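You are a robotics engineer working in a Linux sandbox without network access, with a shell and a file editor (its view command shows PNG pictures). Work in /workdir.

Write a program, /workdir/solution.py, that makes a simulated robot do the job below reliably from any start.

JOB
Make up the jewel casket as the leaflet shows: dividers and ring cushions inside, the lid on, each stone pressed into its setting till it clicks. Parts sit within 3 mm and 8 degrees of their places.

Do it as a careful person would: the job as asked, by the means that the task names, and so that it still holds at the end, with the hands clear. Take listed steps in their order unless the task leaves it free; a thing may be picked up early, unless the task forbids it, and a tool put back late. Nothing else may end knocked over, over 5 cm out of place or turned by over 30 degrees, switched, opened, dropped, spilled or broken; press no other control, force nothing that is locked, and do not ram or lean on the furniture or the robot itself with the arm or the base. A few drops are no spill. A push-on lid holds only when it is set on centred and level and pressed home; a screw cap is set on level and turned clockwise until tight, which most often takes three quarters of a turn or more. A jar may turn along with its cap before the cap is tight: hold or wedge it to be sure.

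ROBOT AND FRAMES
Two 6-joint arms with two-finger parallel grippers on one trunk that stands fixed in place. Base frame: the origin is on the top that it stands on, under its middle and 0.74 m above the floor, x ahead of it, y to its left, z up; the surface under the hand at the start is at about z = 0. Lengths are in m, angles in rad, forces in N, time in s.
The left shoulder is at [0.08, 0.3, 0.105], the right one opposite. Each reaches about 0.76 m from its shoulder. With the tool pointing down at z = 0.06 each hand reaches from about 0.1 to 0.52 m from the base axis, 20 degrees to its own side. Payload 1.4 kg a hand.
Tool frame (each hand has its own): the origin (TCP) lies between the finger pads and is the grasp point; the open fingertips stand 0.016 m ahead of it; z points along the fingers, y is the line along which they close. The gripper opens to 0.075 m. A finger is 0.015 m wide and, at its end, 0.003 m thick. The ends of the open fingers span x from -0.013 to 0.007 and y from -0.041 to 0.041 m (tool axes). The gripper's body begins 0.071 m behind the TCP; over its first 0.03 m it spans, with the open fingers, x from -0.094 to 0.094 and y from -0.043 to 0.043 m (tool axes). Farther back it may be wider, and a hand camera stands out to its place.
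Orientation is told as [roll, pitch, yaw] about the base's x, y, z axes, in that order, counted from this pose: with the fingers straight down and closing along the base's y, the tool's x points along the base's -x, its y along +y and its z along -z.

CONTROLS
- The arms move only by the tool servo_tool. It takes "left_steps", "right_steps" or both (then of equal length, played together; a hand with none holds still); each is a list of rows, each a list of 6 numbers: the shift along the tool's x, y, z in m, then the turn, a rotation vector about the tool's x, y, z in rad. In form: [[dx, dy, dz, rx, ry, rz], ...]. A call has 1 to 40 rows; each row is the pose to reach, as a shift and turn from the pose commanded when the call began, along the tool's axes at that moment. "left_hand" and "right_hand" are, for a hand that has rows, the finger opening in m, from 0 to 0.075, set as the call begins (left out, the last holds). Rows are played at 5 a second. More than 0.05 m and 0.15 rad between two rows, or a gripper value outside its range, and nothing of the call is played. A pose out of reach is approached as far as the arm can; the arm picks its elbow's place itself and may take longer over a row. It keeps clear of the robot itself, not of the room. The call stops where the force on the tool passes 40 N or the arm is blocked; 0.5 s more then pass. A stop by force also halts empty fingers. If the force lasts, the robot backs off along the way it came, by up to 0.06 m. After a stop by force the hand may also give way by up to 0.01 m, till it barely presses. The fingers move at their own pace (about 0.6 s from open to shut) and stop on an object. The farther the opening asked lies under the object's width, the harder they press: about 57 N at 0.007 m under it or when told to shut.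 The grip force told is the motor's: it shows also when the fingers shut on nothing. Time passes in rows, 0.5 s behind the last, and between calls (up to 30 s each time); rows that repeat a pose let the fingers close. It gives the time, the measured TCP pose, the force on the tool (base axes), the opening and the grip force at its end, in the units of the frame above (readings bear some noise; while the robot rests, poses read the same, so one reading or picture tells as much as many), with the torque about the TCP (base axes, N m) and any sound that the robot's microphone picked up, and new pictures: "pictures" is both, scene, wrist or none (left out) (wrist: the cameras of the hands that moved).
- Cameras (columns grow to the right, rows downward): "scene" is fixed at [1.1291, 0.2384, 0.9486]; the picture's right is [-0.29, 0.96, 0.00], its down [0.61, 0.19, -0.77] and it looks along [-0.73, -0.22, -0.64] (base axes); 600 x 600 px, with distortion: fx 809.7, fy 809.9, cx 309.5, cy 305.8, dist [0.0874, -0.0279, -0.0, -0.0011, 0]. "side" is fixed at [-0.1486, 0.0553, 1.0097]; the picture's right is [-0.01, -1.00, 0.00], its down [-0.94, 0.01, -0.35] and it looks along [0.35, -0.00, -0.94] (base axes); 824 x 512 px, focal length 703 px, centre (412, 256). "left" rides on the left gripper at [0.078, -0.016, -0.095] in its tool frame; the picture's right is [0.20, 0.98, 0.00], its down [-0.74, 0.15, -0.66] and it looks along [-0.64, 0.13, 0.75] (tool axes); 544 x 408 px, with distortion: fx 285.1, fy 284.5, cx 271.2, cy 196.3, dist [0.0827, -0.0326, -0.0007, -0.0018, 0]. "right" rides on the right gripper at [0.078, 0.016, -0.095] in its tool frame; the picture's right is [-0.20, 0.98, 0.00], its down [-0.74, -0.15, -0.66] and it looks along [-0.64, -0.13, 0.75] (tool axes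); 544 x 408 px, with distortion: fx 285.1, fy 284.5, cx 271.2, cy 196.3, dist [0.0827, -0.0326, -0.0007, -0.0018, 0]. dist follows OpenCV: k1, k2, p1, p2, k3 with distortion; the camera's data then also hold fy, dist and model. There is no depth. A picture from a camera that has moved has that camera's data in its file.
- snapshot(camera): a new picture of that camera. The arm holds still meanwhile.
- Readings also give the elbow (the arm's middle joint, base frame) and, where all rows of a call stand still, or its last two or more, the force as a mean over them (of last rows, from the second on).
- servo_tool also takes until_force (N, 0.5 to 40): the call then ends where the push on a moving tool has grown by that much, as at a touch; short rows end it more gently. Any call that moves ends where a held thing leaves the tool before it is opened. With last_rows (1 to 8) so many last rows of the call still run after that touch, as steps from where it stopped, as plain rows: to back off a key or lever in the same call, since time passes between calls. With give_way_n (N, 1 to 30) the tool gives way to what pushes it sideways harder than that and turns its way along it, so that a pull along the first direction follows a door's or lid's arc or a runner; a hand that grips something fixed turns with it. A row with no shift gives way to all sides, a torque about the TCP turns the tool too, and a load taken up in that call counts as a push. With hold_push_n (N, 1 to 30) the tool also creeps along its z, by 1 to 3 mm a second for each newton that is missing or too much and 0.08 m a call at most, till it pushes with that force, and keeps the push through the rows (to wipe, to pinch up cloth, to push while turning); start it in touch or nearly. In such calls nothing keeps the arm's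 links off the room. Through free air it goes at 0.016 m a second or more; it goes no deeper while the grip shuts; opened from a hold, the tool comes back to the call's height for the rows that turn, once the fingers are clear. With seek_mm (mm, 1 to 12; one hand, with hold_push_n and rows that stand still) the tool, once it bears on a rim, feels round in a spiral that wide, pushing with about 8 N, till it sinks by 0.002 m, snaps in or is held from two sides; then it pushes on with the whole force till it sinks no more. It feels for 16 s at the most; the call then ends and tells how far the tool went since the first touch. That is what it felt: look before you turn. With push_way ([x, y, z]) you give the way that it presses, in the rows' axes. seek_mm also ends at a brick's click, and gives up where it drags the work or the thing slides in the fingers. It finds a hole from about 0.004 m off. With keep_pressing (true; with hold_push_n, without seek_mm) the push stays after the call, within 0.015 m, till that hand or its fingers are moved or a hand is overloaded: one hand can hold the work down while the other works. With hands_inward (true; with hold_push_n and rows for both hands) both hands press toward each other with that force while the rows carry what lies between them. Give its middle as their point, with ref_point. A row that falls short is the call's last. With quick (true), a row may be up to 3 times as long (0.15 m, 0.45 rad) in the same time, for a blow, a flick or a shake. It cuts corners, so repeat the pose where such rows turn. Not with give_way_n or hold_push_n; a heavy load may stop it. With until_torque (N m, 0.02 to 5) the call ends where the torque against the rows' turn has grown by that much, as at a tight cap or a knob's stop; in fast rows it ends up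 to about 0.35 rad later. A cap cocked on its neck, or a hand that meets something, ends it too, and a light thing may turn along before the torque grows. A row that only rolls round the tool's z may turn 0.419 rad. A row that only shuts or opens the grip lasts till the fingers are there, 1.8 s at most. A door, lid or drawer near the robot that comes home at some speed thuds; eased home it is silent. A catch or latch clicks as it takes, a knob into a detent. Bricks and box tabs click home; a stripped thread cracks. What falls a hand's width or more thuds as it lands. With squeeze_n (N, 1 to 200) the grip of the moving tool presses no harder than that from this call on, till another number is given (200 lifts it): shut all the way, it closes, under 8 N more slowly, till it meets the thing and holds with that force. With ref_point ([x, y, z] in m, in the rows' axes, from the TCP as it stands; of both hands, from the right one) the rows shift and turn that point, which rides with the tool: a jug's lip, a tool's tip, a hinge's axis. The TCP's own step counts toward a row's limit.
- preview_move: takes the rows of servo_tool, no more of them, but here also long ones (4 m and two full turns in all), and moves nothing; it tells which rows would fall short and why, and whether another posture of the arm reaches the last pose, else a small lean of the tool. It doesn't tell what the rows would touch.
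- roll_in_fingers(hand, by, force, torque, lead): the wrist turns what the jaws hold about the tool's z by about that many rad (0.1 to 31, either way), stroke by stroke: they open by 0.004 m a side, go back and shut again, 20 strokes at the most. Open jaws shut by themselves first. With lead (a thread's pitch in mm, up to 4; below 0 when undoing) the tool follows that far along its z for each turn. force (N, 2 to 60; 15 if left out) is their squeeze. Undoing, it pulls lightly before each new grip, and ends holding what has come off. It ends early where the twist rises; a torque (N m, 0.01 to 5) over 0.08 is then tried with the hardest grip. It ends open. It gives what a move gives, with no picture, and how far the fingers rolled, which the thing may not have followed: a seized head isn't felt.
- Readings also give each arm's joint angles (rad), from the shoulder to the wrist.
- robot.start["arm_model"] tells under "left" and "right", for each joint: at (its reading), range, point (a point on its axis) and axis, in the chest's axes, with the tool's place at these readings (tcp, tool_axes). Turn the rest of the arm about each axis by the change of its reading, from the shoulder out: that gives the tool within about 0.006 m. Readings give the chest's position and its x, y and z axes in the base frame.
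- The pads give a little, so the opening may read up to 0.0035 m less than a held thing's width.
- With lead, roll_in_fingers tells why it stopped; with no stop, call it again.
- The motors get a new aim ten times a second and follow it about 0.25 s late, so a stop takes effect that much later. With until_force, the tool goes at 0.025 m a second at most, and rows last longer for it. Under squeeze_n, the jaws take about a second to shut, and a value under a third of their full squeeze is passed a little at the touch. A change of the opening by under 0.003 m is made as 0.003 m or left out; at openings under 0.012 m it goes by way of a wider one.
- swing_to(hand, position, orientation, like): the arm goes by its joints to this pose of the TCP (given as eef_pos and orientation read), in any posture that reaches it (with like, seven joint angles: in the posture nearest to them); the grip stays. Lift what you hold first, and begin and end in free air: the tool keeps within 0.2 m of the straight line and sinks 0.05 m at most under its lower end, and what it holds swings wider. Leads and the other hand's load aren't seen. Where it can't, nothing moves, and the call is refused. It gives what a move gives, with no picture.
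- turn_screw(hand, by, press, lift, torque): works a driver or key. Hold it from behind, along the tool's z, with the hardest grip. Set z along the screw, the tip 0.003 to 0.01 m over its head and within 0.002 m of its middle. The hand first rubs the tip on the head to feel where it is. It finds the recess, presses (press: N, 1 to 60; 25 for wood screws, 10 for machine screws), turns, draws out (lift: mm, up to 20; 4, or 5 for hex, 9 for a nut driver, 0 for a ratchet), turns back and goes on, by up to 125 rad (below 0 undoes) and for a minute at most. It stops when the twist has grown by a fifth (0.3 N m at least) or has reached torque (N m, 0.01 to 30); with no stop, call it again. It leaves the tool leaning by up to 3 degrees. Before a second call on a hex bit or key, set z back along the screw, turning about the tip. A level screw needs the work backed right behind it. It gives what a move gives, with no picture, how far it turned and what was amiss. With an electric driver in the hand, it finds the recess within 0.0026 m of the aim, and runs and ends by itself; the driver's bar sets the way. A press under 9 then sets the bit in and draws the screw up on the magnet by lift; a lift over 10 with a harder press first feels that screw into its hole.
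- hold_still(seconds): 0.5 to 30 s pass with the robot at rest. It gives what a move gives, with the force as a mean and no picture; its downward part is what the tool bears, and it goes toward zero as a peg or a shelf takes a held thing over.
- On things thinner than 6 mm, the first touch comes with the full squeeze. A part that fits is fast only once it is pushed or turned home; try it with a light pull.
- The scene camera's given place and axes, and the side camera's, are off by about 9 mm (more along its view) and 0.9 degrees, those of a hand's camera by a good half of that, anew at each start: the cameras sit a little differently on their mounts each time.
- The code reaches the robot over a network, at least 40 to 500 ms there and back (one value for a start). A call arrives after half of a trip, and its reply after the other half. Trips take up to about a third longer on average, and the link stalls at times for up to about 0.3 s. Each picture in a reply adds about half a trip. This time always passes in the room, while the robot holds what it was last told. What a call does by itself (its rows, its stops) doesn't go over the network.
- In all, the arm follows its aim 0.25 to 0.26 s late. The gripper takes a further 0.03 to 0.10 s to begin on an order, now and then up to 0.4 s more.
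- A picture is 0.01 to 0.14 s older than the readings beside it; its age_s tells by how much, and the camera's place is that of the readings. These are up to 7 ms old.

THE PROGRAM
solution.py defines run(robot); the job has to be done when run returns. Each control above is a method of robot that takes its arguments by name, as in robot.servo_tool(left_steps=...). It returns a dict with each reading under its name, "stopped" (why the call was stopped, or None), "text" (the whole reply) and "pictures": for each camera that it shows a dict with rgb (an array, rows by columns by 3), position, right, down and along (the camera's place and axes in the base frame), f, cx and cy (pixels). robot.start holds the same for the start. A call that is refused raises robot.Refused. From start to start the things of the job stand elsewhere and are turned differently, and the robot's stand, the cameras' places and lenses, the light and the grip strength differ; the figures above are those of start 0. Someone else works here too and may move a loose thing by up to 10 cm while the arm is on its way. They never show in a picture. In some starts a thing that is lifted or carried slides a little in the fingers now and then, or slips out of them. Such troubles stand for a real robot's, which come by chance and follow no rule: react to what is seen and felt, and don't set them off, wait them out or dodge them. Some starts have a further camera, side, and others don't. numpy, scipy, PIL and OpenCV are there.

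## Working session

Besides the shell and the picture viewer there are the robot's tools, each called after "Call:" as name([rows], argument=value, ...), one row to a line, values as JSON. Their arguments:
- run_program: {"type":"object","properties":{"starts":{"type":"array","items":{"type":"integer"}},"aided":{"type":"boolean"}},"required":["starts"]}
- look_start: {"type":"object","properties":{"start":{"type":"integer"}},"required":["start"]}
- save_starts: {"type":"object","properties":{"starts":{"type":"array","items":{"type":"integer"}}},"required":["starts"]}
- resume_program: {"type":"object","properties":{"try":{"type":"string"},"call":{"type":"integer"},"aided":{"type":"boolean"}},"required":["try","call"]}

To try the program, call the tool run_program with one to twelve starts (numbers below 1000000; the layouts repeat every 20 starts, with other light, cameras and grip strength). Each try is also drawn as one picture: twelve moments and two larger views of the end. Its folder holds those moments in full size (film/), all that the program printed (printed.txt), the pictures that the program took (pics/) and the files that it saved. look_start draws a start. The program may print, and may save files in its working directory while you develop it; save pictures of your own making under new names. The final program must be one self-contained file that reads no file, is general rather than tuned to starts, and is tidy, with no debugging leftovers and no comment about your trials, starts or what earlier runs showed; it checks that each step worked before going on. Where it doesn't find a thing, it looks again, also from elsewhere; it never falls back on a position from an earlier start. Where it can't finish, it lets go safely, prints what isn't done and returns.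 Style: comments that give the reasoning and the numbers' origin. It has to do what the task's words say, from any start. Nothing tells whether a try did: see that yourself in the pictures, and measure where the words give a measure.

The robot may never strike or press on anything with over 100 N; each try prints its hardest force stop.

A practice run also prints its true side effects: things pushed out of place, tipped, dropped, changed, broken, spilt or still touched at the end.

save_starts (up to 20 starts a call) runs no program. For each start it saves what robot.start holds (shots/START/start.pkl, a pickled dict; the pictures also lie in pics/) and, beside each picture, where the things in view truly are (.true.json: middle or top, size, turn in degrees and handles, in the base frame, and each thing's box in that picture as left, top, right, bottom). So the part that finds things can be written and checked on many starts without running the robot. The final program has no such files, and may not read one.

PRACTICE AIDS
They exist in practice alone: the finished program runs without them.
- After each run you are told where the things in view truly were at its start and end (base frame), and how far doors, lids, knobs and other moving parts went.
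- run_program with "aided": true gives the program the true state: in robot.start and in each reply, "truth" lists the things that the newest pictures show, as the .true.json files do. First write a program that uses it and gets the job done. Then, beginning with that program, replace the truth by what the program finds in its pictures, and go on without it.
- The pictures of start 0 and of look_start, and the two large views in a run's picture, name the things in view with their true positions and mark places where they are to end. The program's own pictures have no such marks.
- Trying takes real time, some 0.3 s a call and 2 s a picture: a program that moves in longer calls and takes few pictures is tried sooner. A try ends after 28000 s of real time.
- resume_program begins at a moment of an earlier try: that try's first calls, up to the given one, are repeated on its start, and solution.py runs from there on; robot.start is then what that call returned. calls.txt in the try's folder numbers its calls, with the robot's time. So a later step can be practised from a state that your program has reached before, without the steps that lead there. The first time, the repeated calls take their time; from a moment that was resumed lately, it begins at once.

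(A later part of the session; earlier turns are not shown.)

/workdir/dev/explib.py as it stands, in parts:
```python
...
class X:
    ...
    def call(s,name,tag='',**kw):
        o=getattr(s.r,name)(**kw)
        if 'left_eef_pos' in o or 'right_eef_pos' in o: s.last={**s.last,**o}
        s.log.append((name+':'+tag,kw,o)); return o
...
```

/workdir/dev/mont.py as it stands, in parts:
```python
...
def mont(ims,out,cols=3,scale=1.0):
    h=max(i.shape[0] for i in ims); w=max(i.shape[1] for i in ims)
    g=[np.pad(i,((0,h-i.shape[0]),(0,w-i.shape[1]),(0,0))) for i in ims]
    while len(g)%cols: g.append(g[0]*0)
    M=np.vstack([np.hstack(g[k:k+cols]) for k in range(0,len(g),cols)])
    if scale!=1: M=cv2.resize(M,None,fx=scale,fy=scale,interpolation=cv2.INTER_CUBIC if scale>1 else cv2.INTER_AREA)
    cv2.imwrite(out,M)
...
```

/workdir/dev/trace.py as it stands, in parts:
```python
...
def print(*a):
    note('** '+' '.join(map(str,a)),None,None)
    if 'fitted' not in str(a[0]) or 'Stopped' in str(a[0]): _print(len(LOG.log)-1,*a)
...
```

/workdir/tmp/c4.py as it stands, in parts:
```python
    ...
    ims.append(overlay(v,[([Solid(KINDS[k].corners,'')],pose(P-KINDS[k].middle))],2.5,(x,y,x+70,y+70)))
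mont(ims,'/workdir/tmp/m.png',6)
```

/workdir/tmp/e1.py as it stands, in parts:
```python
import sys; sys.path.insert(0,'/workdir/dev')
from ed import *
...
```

Call:
run_program(starts=[243,245,246,250,252,254])

```text
start 243: the program ran to its end; ended at 1400 s after 949 calls; force stops 0; side effects: none; picture: runs/044_start243/film.png
truly, at the start (base frame, m): long divider middle [0.23, 0.152, 0.023], turned -90.0 degrees; short divider middle [0.325, 0.087, 0.023], turned 0.0 degrees; short divider middle [0.325, 0.142, 0.023], turned 0.0 degrees; ring cushion middle [0.439, 0.223, 0.022], turned -42.0 degrees; ring cushion middle [0.271, 0.278, 0.016], turned -174.0 degrees; casket lid middle [0.377, -0.223, 0.027], turned -90.0 degrees; round turquoise stone middle [0.206, -0.039, 0.019], turned 0.0 degrees; round turquoise stone middle [0.227, 0.02, 0.019], turned -95.0 degrees; round turquoise stone middle [0.389, 0.008, 0.019], turned 5.0 degrees; round turquoise stone middle [0.234, -0.357, 0.019], turned -155.0 degrees; oval carnelian stone middle [0.157, -0.253, 0.007], turned 166.0 degrees; oval carnelian stone middle [0.314, -0.336, 0.019], turned 61.0 degrees; square lapis stone middle [0.346, -0.322, 0.019], turned 99.0 degrees; square lapis stone middle [0.388, -0.074, 0.019], turned 119.0 degrees; round amethyst stone middle [0.413, -0.334, 0.019], turned -156.0 degrees; casket body middle [0.315, -0.048, 0.029], turned -90.0 degrees
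truly, at the end (base frame, m): long divider middle [0.314, -0.049, 0.027], turned -90.0 degrees; ring cushion middle [0.294, -0.048, 0.026], turned -90.0 degrees; ring cushion middle [0.335, -0.048, 0.026], turned -90.0 degrees; casket lid middle [0.315, -0.049, 0.055], turned -90.0 degrees; round turquoise stone middle [0.286, -0.099, 0.056], turned 65.0 degrees; round turquoise stone middle [0.286, 0.001, 0.056], turned -80.0 degrees; round turquoise stone middle [0.344, -0.099, 0.056], turned 63.0 degrees; round turquoise stone middle [0.344, 0.001, 0.056], turned -58.0 degrees; oval carnelian stone middle [0.285, -0.049, 0.056], turned -91.0 degrees; oval carnelian stone middle [0.345, -0.049, 0.056], turned -91.0 degrees; square lapis stone middle [0.315, -0.013, 0.056], turned 90.0 degrees; square lapis stone middle [0.315, -0.085, 0.056], turned 180.0 degrees; round amethyst stone middle [0.314, -0.049, 0.074], turned 84.0 degrees; casket body middle [0.315, -0.048, 0.029], turned -90.0 degrees; casket board middle [0.315, -0.048, 0.011], turned -90.0 degrees
long divider: fitted
short divider: fitted
short divider: fitted
cushion: fitted
cushion: fitted
lid: fitted
turquoise: fitted
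turquoise: fitted
turquoise: it slipped out of the fingers
turquoise: fitted
turquoise: fitted
carnelian: fitted
carnelian: fitted
lapis: fitted
lapis: fitted
amethyst: fitted

start 245: the program ran to its end; ended at 1183 s after 995 calls; force stops 0; side effects: none; picture: runs/044_start245/film.png
truly, at the start (base frame, m): long divider middle [0.18, 0.102, 0.023], turned -90.0 degrees; short divider middle [0.275, 0.037, 0.023], turned 0.0 degrees; short divider middle [0.275, 0.092, 0.023], turned 0.0 degrees; ring cushion middle [0.384, 0.226, 0.018], turned -50.0 degrees; ring cushion middle [0.222, 0.201, 0.022], turned -115.0 degrees; casket lid middle [0.384, -0.433, 0.023], turned 16.0 degrees; round turquoise stone middle [0.144, 0.02, 0.019], turned -163.0 degrees; round turquoise stone middle [0.126, -0.355, 0.007], turned 74.0 degrees; round turquoise stone middle [0.258, -0.323, 0.019], turned 68.0 degrees; round turquoise stone middle [0.187, -0.422, 0.007], turned -169.0 degrees; oval carnelian stone middle [0.126, -0.133, 0.007], turned 105.0 degrees; oval carnelian stone middle [0.245, -0.39, 0.019], turned -122.0 degrees; square lapis stone middle [0.338, -0.073, 0.019], turned -174.0 degrees; square lapis stone middle [0.213, -0.378, 0.019], turned -83.0 degrees; round amethyst stone middle [0.156, -0.424, 0.007], turned -47.0 degrees; casket leaflet middle [0.523, -0.064, 0.133], turned -90.0 degrees
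truly, at the end (base frame, m): long divider middle [0.265, -0.099, 0.027], turned -90.0 degrees; short divider middle [0.265, -0.121, 0.027], turned 0.0 degrees; short divider middle [0.265, -0.076, 0.027], turned 0.0 degrees; ring cushion middle [0.285, -0.098, 0.026], turned -89.0 degrees; ring cushion middle [0.244, -0.099, 0.026], turned 90.0 degrees; casket lid middle [0.264, -0.098, 0.055], turned 90.0 degrees; round turquoise stone middle [0.293, -0.148, 0.056], turned -107.0 degrees; round turquoise stone middle [0.235, -0.148, 0.056], turned 97.0 degrees; round turquoise stone middle [0.235, -0.048, 0.056], turned -134.0 degrees; oval carnelian stone middle [0.294, -0.098, 0.056], turned -90.0 degrees; oval carnelian stone middle [0.234, -0.098, 0.056], turned -90.0 degrees; square lapis stone middle [0.264, -0.134, 0.056], turned -90.0 degrees; square lapis stone middle [0.264, -0.062, 0.056], turned 0.0 degrees; round amethyst stone middle [0.264, -0.098, 0.074], turned 34.0 degrees; casket body middle [0.265, -0.098, 0.029], turned -90.0 degrees; casket board middle [0.265, -0.098, 0.011], turned -90.0 degrees
long divider: fitted
short divider: fitted
short divider: fitted
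cushion: fitted
cushion: fitted
lid: fitted
turquoise: fitted
turquoise: fitted
turquoise: fitted
turquoise: fitted
carnelian: the fingers came down on something
carnelian: fitted
carnelian: fitted
lapis: fitted
lapis: fitted
amethyst: fitted

start 246: the program ran to its end; ended at 1370 s after 1138 calls; force stops 0; side effects: none; picture: runs/044_start246/film.png
truly, at the start (base frame, m): long divider middle [0.23, 0.202, 0.023], turned -90.0 degrees; short divider middle [0.325, 0.137, 0.023], turned 0.0 degrees; short divider middle [0.325, 0.192, 0.023], turned 0.0 degrees; ring cushion middle [0.287, 0.299, 0.022], turned 76.0 degrees; ring cushion middle [0.377, 0.3, 0.022], turned -102.0 degrees; casket lid middle [0.377, -0.173, 0.027], turned -90.0 degrees; round turquoise stone middle [0.149, 0.218, 0.007], turned 20.0 degrees; round turquoise stone middle [0.163, -0.253, 0.007], turned -24.0 degrees; round turquoise stone middle [0.39, 0.046, 0.019], turned 7.0 degrees; round turquoise stone middle [0.393, -0.323, 0.007], turned 61.0 degrees; oval carnelian stone middle [0.178, -0.091, 0.007], turned -61.0 degrees; oval carnelian stone middle [0.343, -0.331, 0.007], turned 52.0 degrees; square lapis stone middle [0.28, -0.123, 0.019], turned -90.0 degrees; square lapis stone middle [0.412, -0.272, 0.019], turned -129.0 degrees; round amethyst stone middle [0.326, -0.294, 0.019], turned -108.0 degrees; casket leaflet middle [0.555, 0.042, 0.133], turned -91.0 degrees
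truly, at the end (base frame, m): long divider middle [0.315, 0.002, 0.027], turned -90.0 degrees; short divider middle [0.315, 0.024, 0.027], turned 0.0 degrees; short divider middle [0.315, -0.021, 0.027], turned 0.0 degrees; ring cushion middle [0.294, 0.003, 0.026], turned 90.0 degrees; ring cushion middle [0.335, 0.001, 0.026], turned -91.0 degrees; casket lid middle [0.315, 0.001, 0.055], turned -90.0 degrees; round turquoise stone middle [0.286, 0.051, 0.056], turned 80.0 degrees; round turquoise stone middle [0.286, -0.049, 0.056], turned 34.0 degrees; round turquoise stone middle [0.344, 0.051, 0.056], turned 36.0 degrees; round turquoise stone middle [0.344, -0.049, 0.056], turned 82.0 degrees; oval carnelian stone middle [0.345, 0.001, 0.056], turned 90.0 degrees; oval carnelian stone middle [0.285, 0.001, 0.056], turned 89.0 degrees; square lapis stone middle [0.315, 0.037, 0.056], turned 0.0 degrees; square lapis stone middle [0.315, -0.035, 0.056], turned -1.0 degrees; round amethyst stone middle [0.315, 0.001, 0.074], turned -66.0 degrees; casket body middle [0.315, 0.002, 0.029], turned -90.0 degrees
long divider: fitted
short divider: fitted
short divider: fitted
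cushion: fitted
cushion: fitted
lid: fitted
turquoise: fitted
turquoise: fitted
turquoise: fitted
turquoise: fitted
carnelian: it slipped out of the fingers
carnelian: no sure grip was found
carnelian: fitted
carnelian: it slipped out of the fingers
carnelian: fitted
lapis: no sure grip was found
lapis: it slipped out of the fingers
lapis: fitted
lapis: fitted
amethyst: fitted

start 250: the program ran to its end; ended at 1327 s after 1048 calls; force stops 0; side effects: none; picture: runs/044_start250/film.png
truly, at the start (base frame, m): long divider middle [0.23, 0.102, 0.023], turned -90.0 degrees; short divider middle [0.325, 0.037, 0.023], turned 0.0 degrees; short divider middle [0.325, 0.092, 0.023], turned 0.0 degrees; ring cushion middle [0.372, 0.206, 0.022], turned 174.0 degrees; ring cushion middle [0.452, 0.149, 0.018], turned -12.0 degrees; casket lid middle [0.377, -0.273, 0.027], turned -90.0 degrees; round turquoise stone middle [0.228, 0.001, 0.019], turned 140.0 degrees; round turquoise stone middle [0.147, -0.268, 0.007], turned 180.0 degrees; round turquoise stone middle [0.287, -0.427, 0.007], turned -132.0 degrees; round turquoise stone middle [0.329, -0.447, 0.007], turned 180.0 degrees; oval carnelian stone middle [0.168, -0.185, 0.007], turned 48.0 degrees; oval carnelian stone middle [0.41, -0.434, 0.007], turned -143.0 degrees; square lapis stone middle [0.389, 0.011, 0.019], turned 85.0 degrees; square lapis stone middle [0.284, -0.194, 0.019], turned -135.0 degrees; round amethyst stone middle [0.468, -0.388, 0.008], turned 161.0 degrees; casket body middle [0.315, -0.098, 0.029], turned -90.0 degrees
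truly, at the end (base frame, m): long divider middle [0.315, -0.098, 0.027], turned -90.0 degrees; short divider middle [0.315, -0.121, 0.027], turned 0.0 degrees; short divider middle [0.314, -0.076, 0.027], turned 0.0 degrees; ring cushion middle [0.334, -0.099, 0.026], turned -90.0 degrees; ring cushion middle [0.295, -0.098, 0.026], turned 90.0 degrees; casket lid middle [0.314, -0.098, 0.055], turned -90.0 degrees; round turquoise stone middle [0.343, -0.148, 0.056], turned -131.0 degrees; round turquoise stone middle [0.285, -0.148, 0.056], turned -59.0 degrees; round turquoise stone middle [0.343, -0.048, 0.056], turned -45.0 degrees; round turquoise stone middle [0.285, -0.048, 0.056], turned 173.0 degrees; oval carnelian stone middle [0.344, -0.098, 0.056], turned 87.0 degrees; oval carnelian stone middle [0.284, -0.098, 0.056], turned 89.0 degrees; square lapis stone middle [0.314, -0.134, 0.056], turned 180.0 degrees; square lapis stone middle [0.314, -0.062, 0.056], turned -1.0 degrees; round amethyst stone middle [0.314, -0.098, 0.074], turned 47.0 degrees; casket body middle [0.314, -0.099, 0.029], turned -90.0 degrees
long divider: fitted
short divider: fitted
short divider: fitted
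cushion: fitted
cushion: fitted
lid: fitted
turquoise: fitted
turquoise: fitted
turquoise: fitted
turquoise: fitted
carnelian: fitted
carnelian: fitted
lapis: fitted
lapis: fitted
amethyst: fitted

start 252: the program ran to its end; ended at 1668 s after 1153 calls; force stops 0; side effects: none; picture: runs/044_start252/film.png
truly, at the start (base frame, m): long divider middle [0.23, 0.202, 0.023], turned -90.0 degrees; short divider middle [0.325, 0.137, 0.023], turned 0.0 degrees; short divider middle [0.325, 0.192, 0.023], turned 0.0 degrees; ring cushion middle [0.411, 0.336, 0.016], turned 56.0 degrees; ring cushion middle [0.302, 0.284, 0.022], turned -46.0 degrees; casket lid middle [0.377, -0.173, 0.027], turned -90.0 degrees; round turquoise stone middle [0.144, -0.224, 0.007], turned -4.0 degrees; round turquoise stone middle [0.158, -0.141, 0.007], turned -16.0 degrees; round turquoise stone middle [0.379, -0.285, 0.019], turned -91.0 degrees; round turquoise stone middle [0.309, -0.096, 0.019], turned 104.0 degrees; oval carnelian stone middle [0.16, -0.003, 0.007], turned -66.0 degrees; oval carnelian stone middle [0.39, -0.318, 0.012], turned 93.0 degrees; square lapis stone middle [0.217, -0.336, 0.007], turned -176.0 degrees; square lapis stone middle [0.308, -0.189, 0.019], turned 41.0 degrees; round amethyst stone middle [0.285, -0.334, 0.007], turned 90.0 degrees; casket body middle [0.315, 0.002, 0.029], turned -90.0 degrees
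truly, at the end (base frame, m): long divider middle [0.315, 0.003, 0.036], turned -90.0 degrees; short divider middle [0.315, 0.025, 0.037], turned 1.0 degrees; short divider middle [0.315, -0.019, 0.035], turned 1.0 degrees; ring cushion middle [0.334, 0.003, 0.033], turned 90.0 degrees; ring cushion middle [0.295, 0.003, 0.037], turned -90.0 degrees; casket lid middle [0.377, -0.173, 0.027], turned -90.0 degrees; round turquoise stone middle [0.144, -0.224, 0.007], turned -4.0 degrees; round turquoise stone middle [0.158, -0.141, 0.007], turned -16.0 degrees; round turquoise stone middle [0.379, -0.285, 0.019], turned -91.0 degrees; round turquoise stone middle [0.309, -0.096, 0.019], turned 104.0 degrees; oval carnelian stone middle [0.16, -0.003, 0.007], turned -66.0 degrees; oval carnelian stone middle [0.39, -0.319, 0.012], turned 95.0 degrees; square lapis stone middle [0.217, -0.336, 0.007], turned -176.0 degrees; square lapis stone middle [0.308, -0.189, 0.019], turned 41.0 degrees; round amethyst stone middle [0.285, -0.334, 0.007], turned 90.0 degrees; casket body middle [0.315, 0.003, 0.038], turned -90.0 degrees
long divider: fitted
short divider: fitted
short divider: fitted
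cushion: fitted
cushion: its top is 6 mm off
cushion: no sure grip was found
cushion: no sure grip was found
cushion: no sure grip was found
cushion: no sure grip was found
cushion: no sure grip was found
cushion: no sure grip was found
cushion: no sure grip was found
cushion: no sure grip was found
cushion: no sure grip was found
cushion: it is no longer where it was
cushion: no sure grip was found
Stopped, because the cushion could not be fitted. Not fitted: 1 x cushion, 1 x lid, 4 x turquoise, 2 x carnelian, 2 x lapis, 1 x amethyst.

start 254: the program ran to its end; ended at 1605 s after 1131 calls; force stops 0; side effects: none; picture: runs/044_start254/film.png
truly, at the start (base frame, m): long divider middle [0.23, 0.102, 0.023], turned -90.0 degrees; short divider middle [0.325, 0.037, 0.023], turned 0.0 degrees; short divider middle [0.325, 0.092, 0.023], turned 0.0 degrees; ring cushion middle [0.356, 0.169, 0.022], turned -124.0 degrees; ring cushion middle [0.368, 0.24, 0.01], turned -149.0 degrees; casket lid middle [0.377, -0.273, 0.027], turned -90.0 degrees; round turquoise stone middle [0.156, -0.219, 0.007], turned 146.0 degrees; round turquoise stone middle [0.17, -0.093, 0.007], turned -33.0 degrees; round turquoise stone middle [0.255, -0.437, 0.007], turned 21.0 degrees; round turquoise stone middle [0.223, -0.384, 0.019], turned -35.0 degrees; oval carnelian stone middle [0.156, -0.342, 0.007], turned 106.0 degrees; oval carnelian stone middle [0.202, -0.427, 0.007], turned -12.0 degrees; square lapis stone middle [0.388, -0.406, 0.019], turned -104.0 degrees; square lapis stone middle [0.349, -0.398, 0.019], turned 82.0 degrees; round amethyst stone middle [0.283, -0.291, 0.019], turned -156.0 degrees; casket leaflet middle [0.569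, -0.076, 0.133], turned -95.0 degrees
truly, at the end (base frame, m): long divider middle [0.315, -0.099, 0.027], turned -90.0 degrees; short divider middle [0.314, -0.121, 0.027], turned -1.0 degrees; short divider middle [0.315, -0.076, 0.027], turned 0.0 degrees; ring cushion middle [0.295, -0.098, 0.026], turned -90.0 degrees; ring cushion middle [0.336, -0.099, 0.033], turned -94.0 degrees; casket lid middle [0.377, -0.273, 0.027], turned -90.0 degrees; round turquoise stone middle [0.156, -0.219, 0.007], turned 146.0 degrees; round turquoise stone middle [0.17, -0.093, 0.007], turned -33.0 degrees; round turquoise stone middle [0.255, -0.437, 0.007], turned 21.0 degrees; round turquoise stone middle [0.223, -0.384, 0.019], turned -35.0 degrees; oval carnelian stone middle [0.156, -0.342, 0.007], turned 106.0 degrees; oval carnelian stone middle [0.202, -0.427, 0.007], turned -12.0 degrees; square lapis stone middle [0.388, -0.406, 0.019], turned -104.0 degrees; square lapis stone middle [0.349, -0.398, 0.019], turned 82.0 degrees; round amethyst stone middle [0.283, -0.291, 0.019], turned -156.0 degrees; casket body middle [0.315, -0.098, 0.029], turned -90.0 degrees
long divider: fitted
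short divider: fitted
short divider: the fingers came down on something
short divider: fitted
cushion: fitted
cushion: its top is 5 mm off
cushion: no sure grip was found
cushion: no sure grip was found
cushion: no sure grip was found
cushion: no sure grip was found
cushion: no sure grip was found
cushion: it is no longer where it was
cushion: the fingers closed on something wider
cushion: no sure grip was found
cushion: the fingers closed on something wider
cushion: no sure grip was found
cushion: no sure grip was found
Stopped, because the cushion could not be fitted. Not fitted: 1 x cushion, 1 x lid, 4 x turquoise, 2 x carnelian, 2 x lapis, 1 x amethyst.
```

```bash
cd /workdir; ls runs/044_start252/film runs/044_start254/film; cat dev/replay.py; cat dev/trace.py; cat dev/lg.py
```

```text
runs/044_start252/film:
00_0s.png
01_55s.png
02_103s.png
03_168s.png
04_259s.png
05_398s.png
06_549s.png
07_723s.png
08_891s.png
09_1096s.png
10_1358s.png
11_1668s.png

runs/044_start254/film:
00_0s.png
01_47s.png
02_99s.png
03_157s.png
04_242s.png
05_368s.png
06_563s.png
07_700s.png
08_865s.png
09_1071s.png
10_1324s.png
11_1605s.png
"""replay(run, hook, until): runs that try's own solution.py against its logged replies. hook(job_module, job, i) after each call."""
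import sys,pickle,types,io,os,cv2,numpy as np
class Stop(BaseException): pass
def replay(run,hook,until=10**9,source=None):
    L,V,O=pickle.load(open(f'/workdir/runs/{run}/log.pkl','rb'))
    m=types.ModuleType('sol'); exec(compile(open(source or f'/workdir/runs/{run}/solution.py').read(),'sol','exec'),m.__dict__)
    def dec(o):
        o=dict(o); o['pictures']={h:dict(p,rgb=cv2.imdecode(p['rgb'],1)) if 'rgb' in p else p for h,p in (o.get('pictures') or {}).items()}; return o
    class R:
        class Refused(Exception): pass
        start=dec(L[0][2]); i=0
        def __getattr__(s,n):
            def f(**k):
                if J: hook(m,J[0],R.i)
                R.i+=1
                if R.i>=len(L) or R.i>until: raise Stop
                assert L[R.i][0]==n,(R.i,n,L[R.i][0])
                return dec(L[R.i][2])
            return f
    J=[]; m.note=lambda *a,**k:None; m.print=lambda *a:None; m.Bench.look=m._look
    try:
        job=m.Job(R()); J.append(job); job.make_up()
    except Stop: pass
    return m,J[0],L


import pickle, traceback, time
np.set_printoptions(suppress=True,linewidth=250,precision=1,floatmode='fixed')
class Logged:
    def __init__(s,r): s.r=r; s.start=r.start; s.Refused=r.Refused; s.log=[('start',{},r.start,'')]; s.tag=''; s.truth=r.start.get('truth'); s.origin=None
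    def __getattr__(s,n):
        def f(**k):
            o=getattr(s.r,n)(**k); s.log.append((n,k,o,s.tag))
            if o.get('pictures') and 'truth' in o: s.truth=o['truth']
            if o.get('stopped') or o.get('heard'): note('!!',None,None,stopped=o.get('stopped'),heard=o.get('heard'))
            return o
        return f
def note(tag,arm,target,**k):
    s='%4d %s'%(len(LOG.log)-1,tag)
    if arm is not None:
        t=arm.tool; s+=' %s d%s r%s'%(arm.side[0],(t[:3,3]-target[:3,3])*1e3,to_twist(t@inverse(target))[3:]/DEG)
        if tag.startswith('      '): s+=' F%s'%np.array(arm.reply[arm.side+'_ft_force'])
        else: s+=' at%s'%np.round(t[:3,3]*1e3).astype(int)
    p=k.pop('part',None)
    if p is not None:
        s+=' est%s y%.0f t%.0f'%(p.middle*1e3,yaw_of(p.place)/DEG,tilt_of(p.place)/DEG)
        T=[t for t in LOG.truth or [] if p.kind.name in t['name']]
        if T and LOG.origin is not None:
            t=min(T,key=lambda t:length(t['centre']-LOG.origin-p.middle)); s+=' true%s y%.0f t%.0f'%(np.round((t['centre']-LOG.origin)*1e3).astype(int),t['yaw'],t['tilt'])
    TRACE.write(s+''.join(' %s=%s'%i for i in k.items())+'\n'); TRACE.flush()
_print=print
def print(*a):
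    note('** '+' '.join(map(str,a)),None,None)
    if 'fitted' not in str(a[0]) or 'Stopped' in str(a[0]): _print(len(LOG.log)-1,*a)
_look=Bench.look
def _logged_look(s,arm):
    v=_look(s,arm); VIEWS[len(LOG.log)-1]=dict(side=arm.side,camera=v.camera,tool=arm.tool,gap=arm.gap,gain=arm.gain,parts=[(p.kind.name,p.place,p.hold,p.seat) for p in s.parts],casket=s.casket); return v
Bench.look=_logged_look
_run=run
def run(robot):
    global LOG,TRACE,VIEWS
    LOG=Logged(robot); t=time.process_time(); TRACE=open('trace.txt','w'); VIEWS={}
    L=[u for u in robot.start.get('truth') or [] if 'long' in u['name']]
    if L: LOG.origin=np.array(L[0]['centre'])+[.085,-.2,-.023]
    try: experiment(LOG)
    except Exception: _print(" | ".join(l.strip() for l in traceback.format_exc().splitlines() if l.startswith("  File") or not l.startswith(" "))[-330:])
    _print('calls',len(LOG.log),'pics',sum(len(l[2].get('pictures') or ()) for l in LOG.log),'cpu %.0f'%(time.process_time()-t))
    import cv2
    for l in LOG.log:
        for h,p in (l[2].get('pictures') or {}).items(): p.pop('rgb',None) if h in('scene','side') else p.update(rgb=cv2.imencode('.png',p['rgb'])[1])
    pickle.dump((LOG.log,VIEWS,LOG.origin),open('log.pkl','wb'))
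from common import *
def load_log(run):
    L,V,O=pickle.load(open(f'/workdir/runs/{run}/log.pkl','rb')); return L,V,O
def rgb(p): return cv2.imdecode(p['rgb'],1) if p['rgb'].ndim!=3 else p['rgb']
def history(L,side):
    """per call: index, commanded joint angles, read joint angles"""
    st=L[0][2]; ch=Chain(st['arm_model'][side],np.array(st['chest position']))
    def read(o):
        rough=np.array(o[side+'_joint angles'])[JOINTS]; return ch.solve(readpose(o,side),rough)[0]
    q=read(st); C=ch.forward(q)[0]; out=[(0,q,q)]; qc=q
    for i,(n,k,o,_) in enumerate(L):
        if side+'_steps' not in k: continue
        C=C@from_twist(np.array(k[side+'_steps'][-1])); q=read(o)
        if o['stopped']: C=ch.forward(q)[0]
        qc=ch.solve(C,q)[0]; out.append((i,qc,q))
    return ch,out
KINDS={k.name:k for k in KIT}
def view_of(L,V,i):
    (h,p),=L[i][2]['pictures'].items(); p=dict(p,rgb=rgb(p)); d=V.get(i)
    v=View(p,d['gain'] if d else np.ones(3))
    if d:
        v.camera=d['camera']; v=v.without([apply(d['tool'],c) for c in [s.corners for s in finger_solids(d['gap'])]+[HAND_FACE]],3)
    return v
def truth(L,O,i,name=''):
    return [(t['name'],np.round((np.array(t['centre'])-O)*1e3).astype(int).tolist(),t['yaw'],t['tilt']) for t in L[i][2].get('truth',[]) if name in t['name']]
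```

View /workdir/runs/044_start252/film.png

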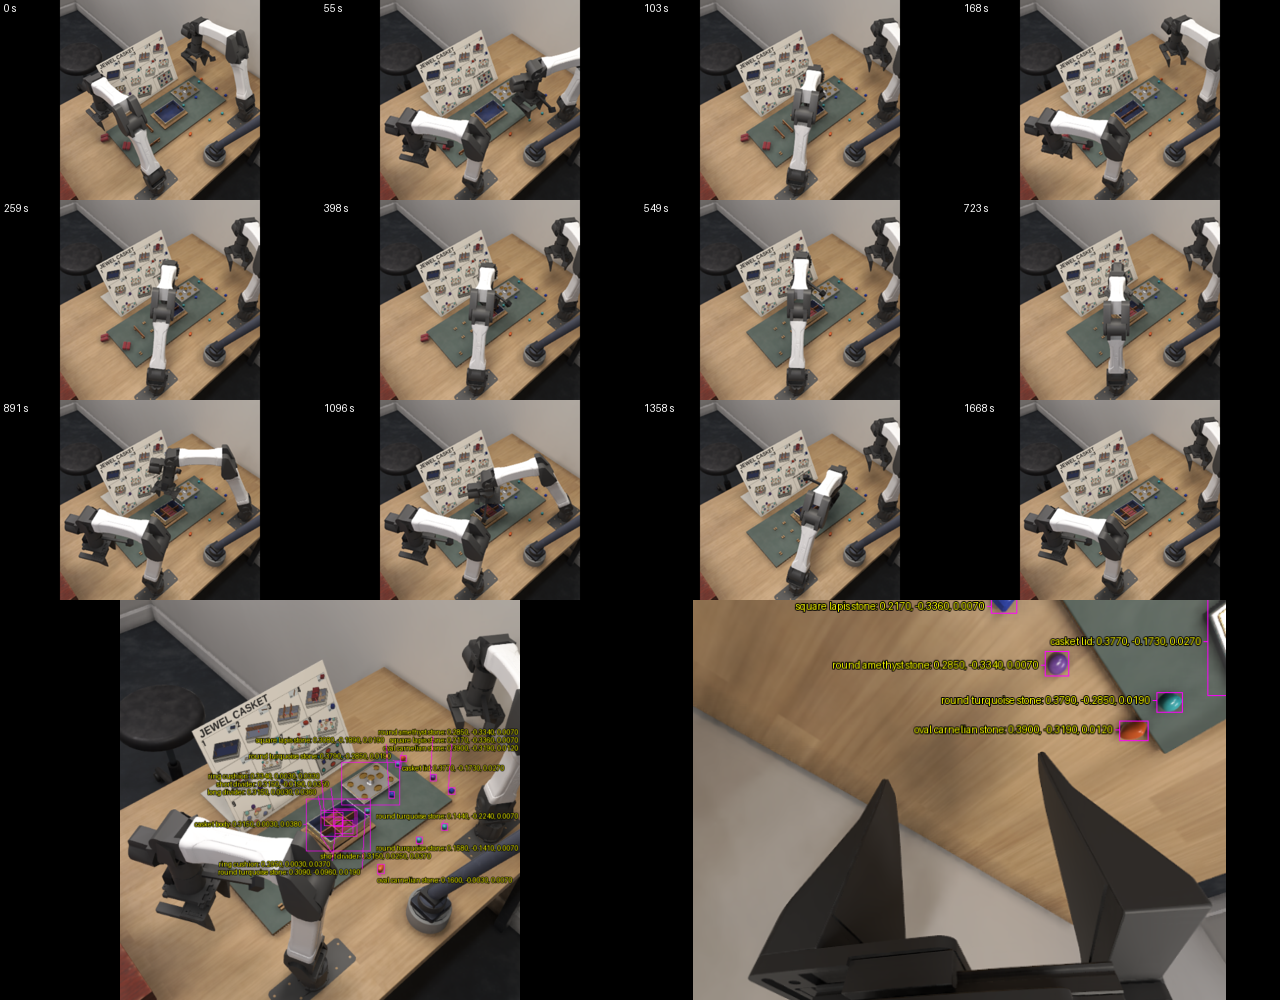

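View /workdir/runs/044_start254/film.png

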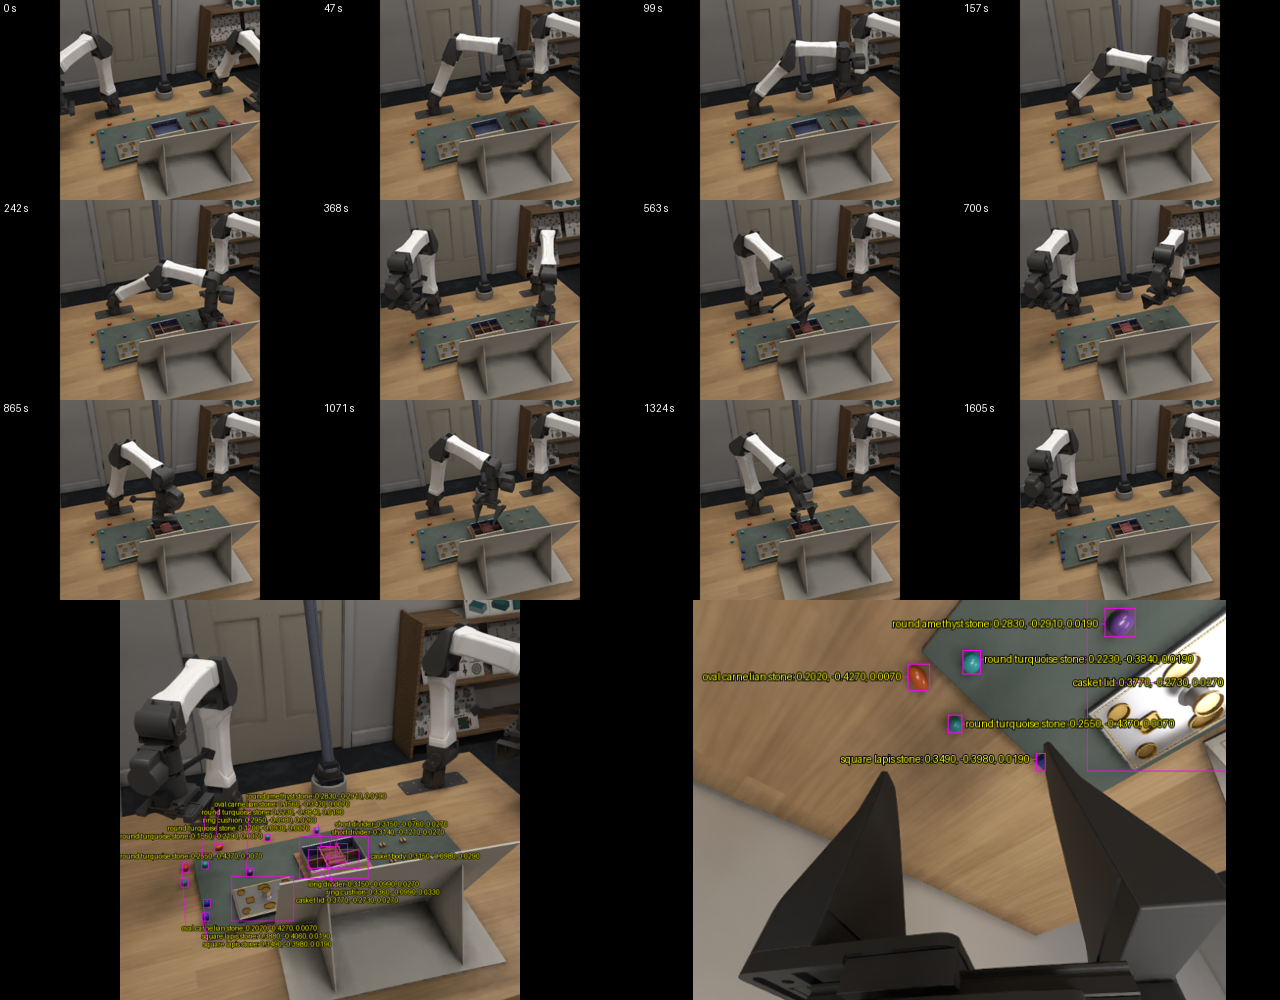

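```bash
cd /workdir; for r in 252 254; do echo == $r; awk '$4=="snapshot"{printf "%s(%s) ", $1,$2}' runs/044_start$r/calls.txt | cut -c1-1500; echo; ls runs/044_start$r/pics/*.png | sed -n '1,12p' | xargs -n1 basename | tr '\n' ' '; echo; done; cat dev/mont.py | head -30; cat runs/044_start252/pics/010_*.json | head -c 600
```

```text
== 252
3(5.8) 8(15.6) 12(25.3) 16(30.7) 19(35.2) 23(43.1) 26(46.8) 29(51.5) 32(55.9) 36(62.2) 40(70.5) 45(78.9) 59(95.0) 62(97.8) 77(110.8) 98(132.1) 119(161.8) 126(175.4) 148(197.6) 151(200.3) 171(217.8) 200(246.1) 218(265.2) 223(272.2) 237(288.3) 240(291.2) 257(306.1) 281(329.8) 302(353.6) 307(359.9) 321(377.6) 324(380.7) 345(400.0) 365(422.3) 370(428.8) 384(447.1) 387(449.9) 408(474.4) 427(492.6) 444(509.6) 463(528.6) 487(555.6) 494(570.8) 500(584.0) 507(599.3) 514(614.3) 520(628.0) 526(641.0) 532(654.1) 537(663.1) 545(679.6) 548(685.1) 551(690.6) 554(694.6) 557(700.4) 562(712.8) 568(725.5) 573(733.5) 579(746.1) 585(759.2) 591(772.7) 596(780.5) 602(793.6) 607(802.7) 614(810.3) 621(825.0) 627(835.7) 632(842.5) 637(850.7) 643(861.4) 648(869.0) 653(875.6) 658(883.2) 665(893.2) 670(898.9) 675(906.4) 680(913.6) 685(920.0) 690(925.8) 695(931.6) 700(936.9) 705(942.1) 711(948.8) 714(954.3) 717(960.1) 720(964.1) 723(968.8) 727(974.8) 732(981.9) 738(992.1) 743(1000.8) 748(1006.4) 753(1013.0) 758(1018.5) 763(1024.8) 768(1032.2) 775(1043.5) 778(1049.0) 781(1054.0) 784(1057.9) 787(1064.0) 791(1069.1) 796(1077.5) 801(1085.0) 807(1096.5) 812(1104.7) 817(1112.6) 823(1122.8) 828(1130.7) 833(1137.1) 840(1147.2) 843(1152.8) 846(1158.5) 849(1162.9) 852(1167.8) 856(1174.8) 862(1187.4) 867(1194.9) 873(1205.7) 880(1221.0) 887(1236.1) 893(1250.0) 900(1265.1) 905(1273.1) 912(1287.7) 915(1293.3) 918(1299.0) 921(1303.0) 924(1307.7) 930(1321.2) 935(1329.2) 940(1337.7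) 945(1345.0) 950(1351.4) 955(1360.9) 961

000_left.png 000_right.png 000_scene.png 000_side.png 004_right.png 010_left.png 015_left.png 020_left.png 024_left.png 029_right.png 032_right.png 036_right.png 
== 254
4(7.5) 9(16.9) 14(29.7) 17(35.1) 21(42.1) 25(48.8) 28(52.9) 31(56.5) 35(63.3) 39(71.4) 45(84.3) 50(91.0) 62(103.8) 65(106.6) 78(116.7) 98(135.0) 115(151.6) 120(159.6) 133(172.9) 136(175.4) 155(190.0) 182(213.7) 201(231.9) 206(239.6) 231(268.8) 236(276.7) 249(289.9) 252(292.4) 267(303.9) 288(322.8) 308(349.1) 315(362.2) 329(379.6) 332(382.9) 351(402.1) 371(423.5) 376(430.1) 390(448.8) 393(452.5) 413(473.7) 430(488.6) 444(502.5) 458(517.2) 476(535.6) 483(549.0) 488(558.0) 493(565.2) 500(579.9) 506(590.2) 511(598.8) 516(604.5) 521(611.9) 530(626.3) 535(633.2) 540(641.4) 546(651.9) 551(661.1) 556(667.2) 561(675.2) 566(681.1) 571(688.4) 578(701.6) 581(705.2) 585(715.0) 588(718.4) 591(722.9) 597(735.4) 602(742.6) 607(751.4) 612(759.9) 617(766.5) 622(772.0) 627(777.7) 632(783.0) 637(788.3) 645(803.5) 648(807.4) 651(810.8) 654(815.3) 657(820.2) 661(824.6) 666(831.7) 671(839.6) 676(848.8) 681(858.1) 687(869.6) 693(880.5) 699(890.2) 704(895.5) 711(902.4) 714(905.8) 717(910.4) 720(915.7) 723(920.8) 727(926.0) 732(933.0) 737(941.4) 743(951.0) 748(959.5) 753(968.1) 758(973.5) 763(980.9) 768(986.9) 774(994.1) 777(997.3) 780(1002.9) 783(1006.8) 786(1011.9) 790(1018.4) 797(1032.9) 804(1046.1) 809(1055.0) 814(1062.7) 821(1072.9) 829(1089.0) 836(1103.5) 843(1117.2) 851(1132.4) 859(1148.0) 866(1160.9) 871(1167.2) 890(1196.6) 895(1204.0) 900(1211.8) 905(1220.8) 912(1235.8) 919(1250.7) 924(1258.6) 929(1264.3) 937(1281.4) 944(1289.7) 947(1295.0) 950(1300.3) 954(1307.3) 957(1312.4) 961(1317.9) 966(

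000_left.png 000_right.png 000_scene.png 000_side.png 005_right.png 012_left.png 019_right.png 023_right.png 028_right.png 033_right.png 037_right.png 040_right.png 
import sys, cv2, numpy as np
def mont(ims,out,cols=3,scale=1.0):
    h=max(i.shape[0] for i in ims); w=max(i.shape[1] for i in ims)
    g=[np.pad(i,((0,h-i.shape[0]),(0,w-i.shape[1]),(0,0))) for i in ims]
    while len(g)%cols: g.append(g[0]*0)
    M=np.vstack([np.hstack(g[k:k+cols]) for k in range(0,len(g),cols)])
    if scale!=1: M=cv2.resize(M,None,fx=scale,fy=scale,interpolation=cv2.INTER_CUBIC if scale>1 else cv2.INTER_AREA)
    cv2.imwrite(out,M)
if __name__=='__main__':
    ims=[]
    for f in sys.argv[3:]:
        i=cv2.imread(f); cv2.putText(i,f.split('/')[-1][:-4],(5,15),0,.5,(0,255,255),1); ims.append(i)
    mont(ims,sys.argv[1],int(sys.argv[2]))
{"position": [0.2277, 0.0852, 0.249], "right": [0.6047, 0.7953, -0.0418], "down": [0.5144, -0.35, 0.7829], "along": [0.6081, -0.4949, -0.6207], "f": 285.1, "cx": 271.2, "cy": 196.3, "fy": 284.5, "dist": [0.0827, -0.0326, -0.0007, -0.0018, 0], "model": "radial", "age_s": 0.016}
```

```bash
cd /workdir; cat > dev/fp.py <<'E'
# fp.py RUN cols scale x0,y0,x1,y1|- call...  : pictures of a FINAL build's run, by number of the snapshot call
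import sys,glob,cv2
sys.path.insert(0,'/workdir/dev')
from mont import mont
run=sys.argv[1]; s=float(sys.argv[3]); c=(0,0,544,408) if sys.argv[4]=='-' else eval(sys.argv[4])
calls=[int(l.split()[0]) for l in open(f'/workdir/runs/{run}/calls.txt') if 'snapshot' in l]
files=sorted((f for f in glob.glob(f'/workdir/runs/{run}/pics/*.png') if '/000_' not in f),key=lambda f:int(f.split('/')[-1].split('_')[0]))
ims=[]
for n in map(int,sys.argv[5:]):
    im=cv2.imread(files[calls.index(n)])[c[1]:c[3],c[0]:c[2]]; im=cv2.resize(im,None,fx=s,fy=s,interpolation=cv2.INTER_CUBIC)
    cv2.putText(im,str(n),(5,15),0,.5,(0,255,255),1); ims.append(im)
print(len(calls),len(files)); mont(ims,'/workdir/tmp/m.png',int(sys.argv[2]))
E
python3 dev/fp.py 044_start252 3 1 - 345 365 370 384 387 408 427 444 463 487 494 500; cp tmp/m.png tmp/m252.png; python3 dev/fp.py 044_start254 3 1 - 351 371 376 390 393 413 430 444 458 476 483 488; cp tmp/m.png tmp/m254.png
```

```text
177 177
166 166
```

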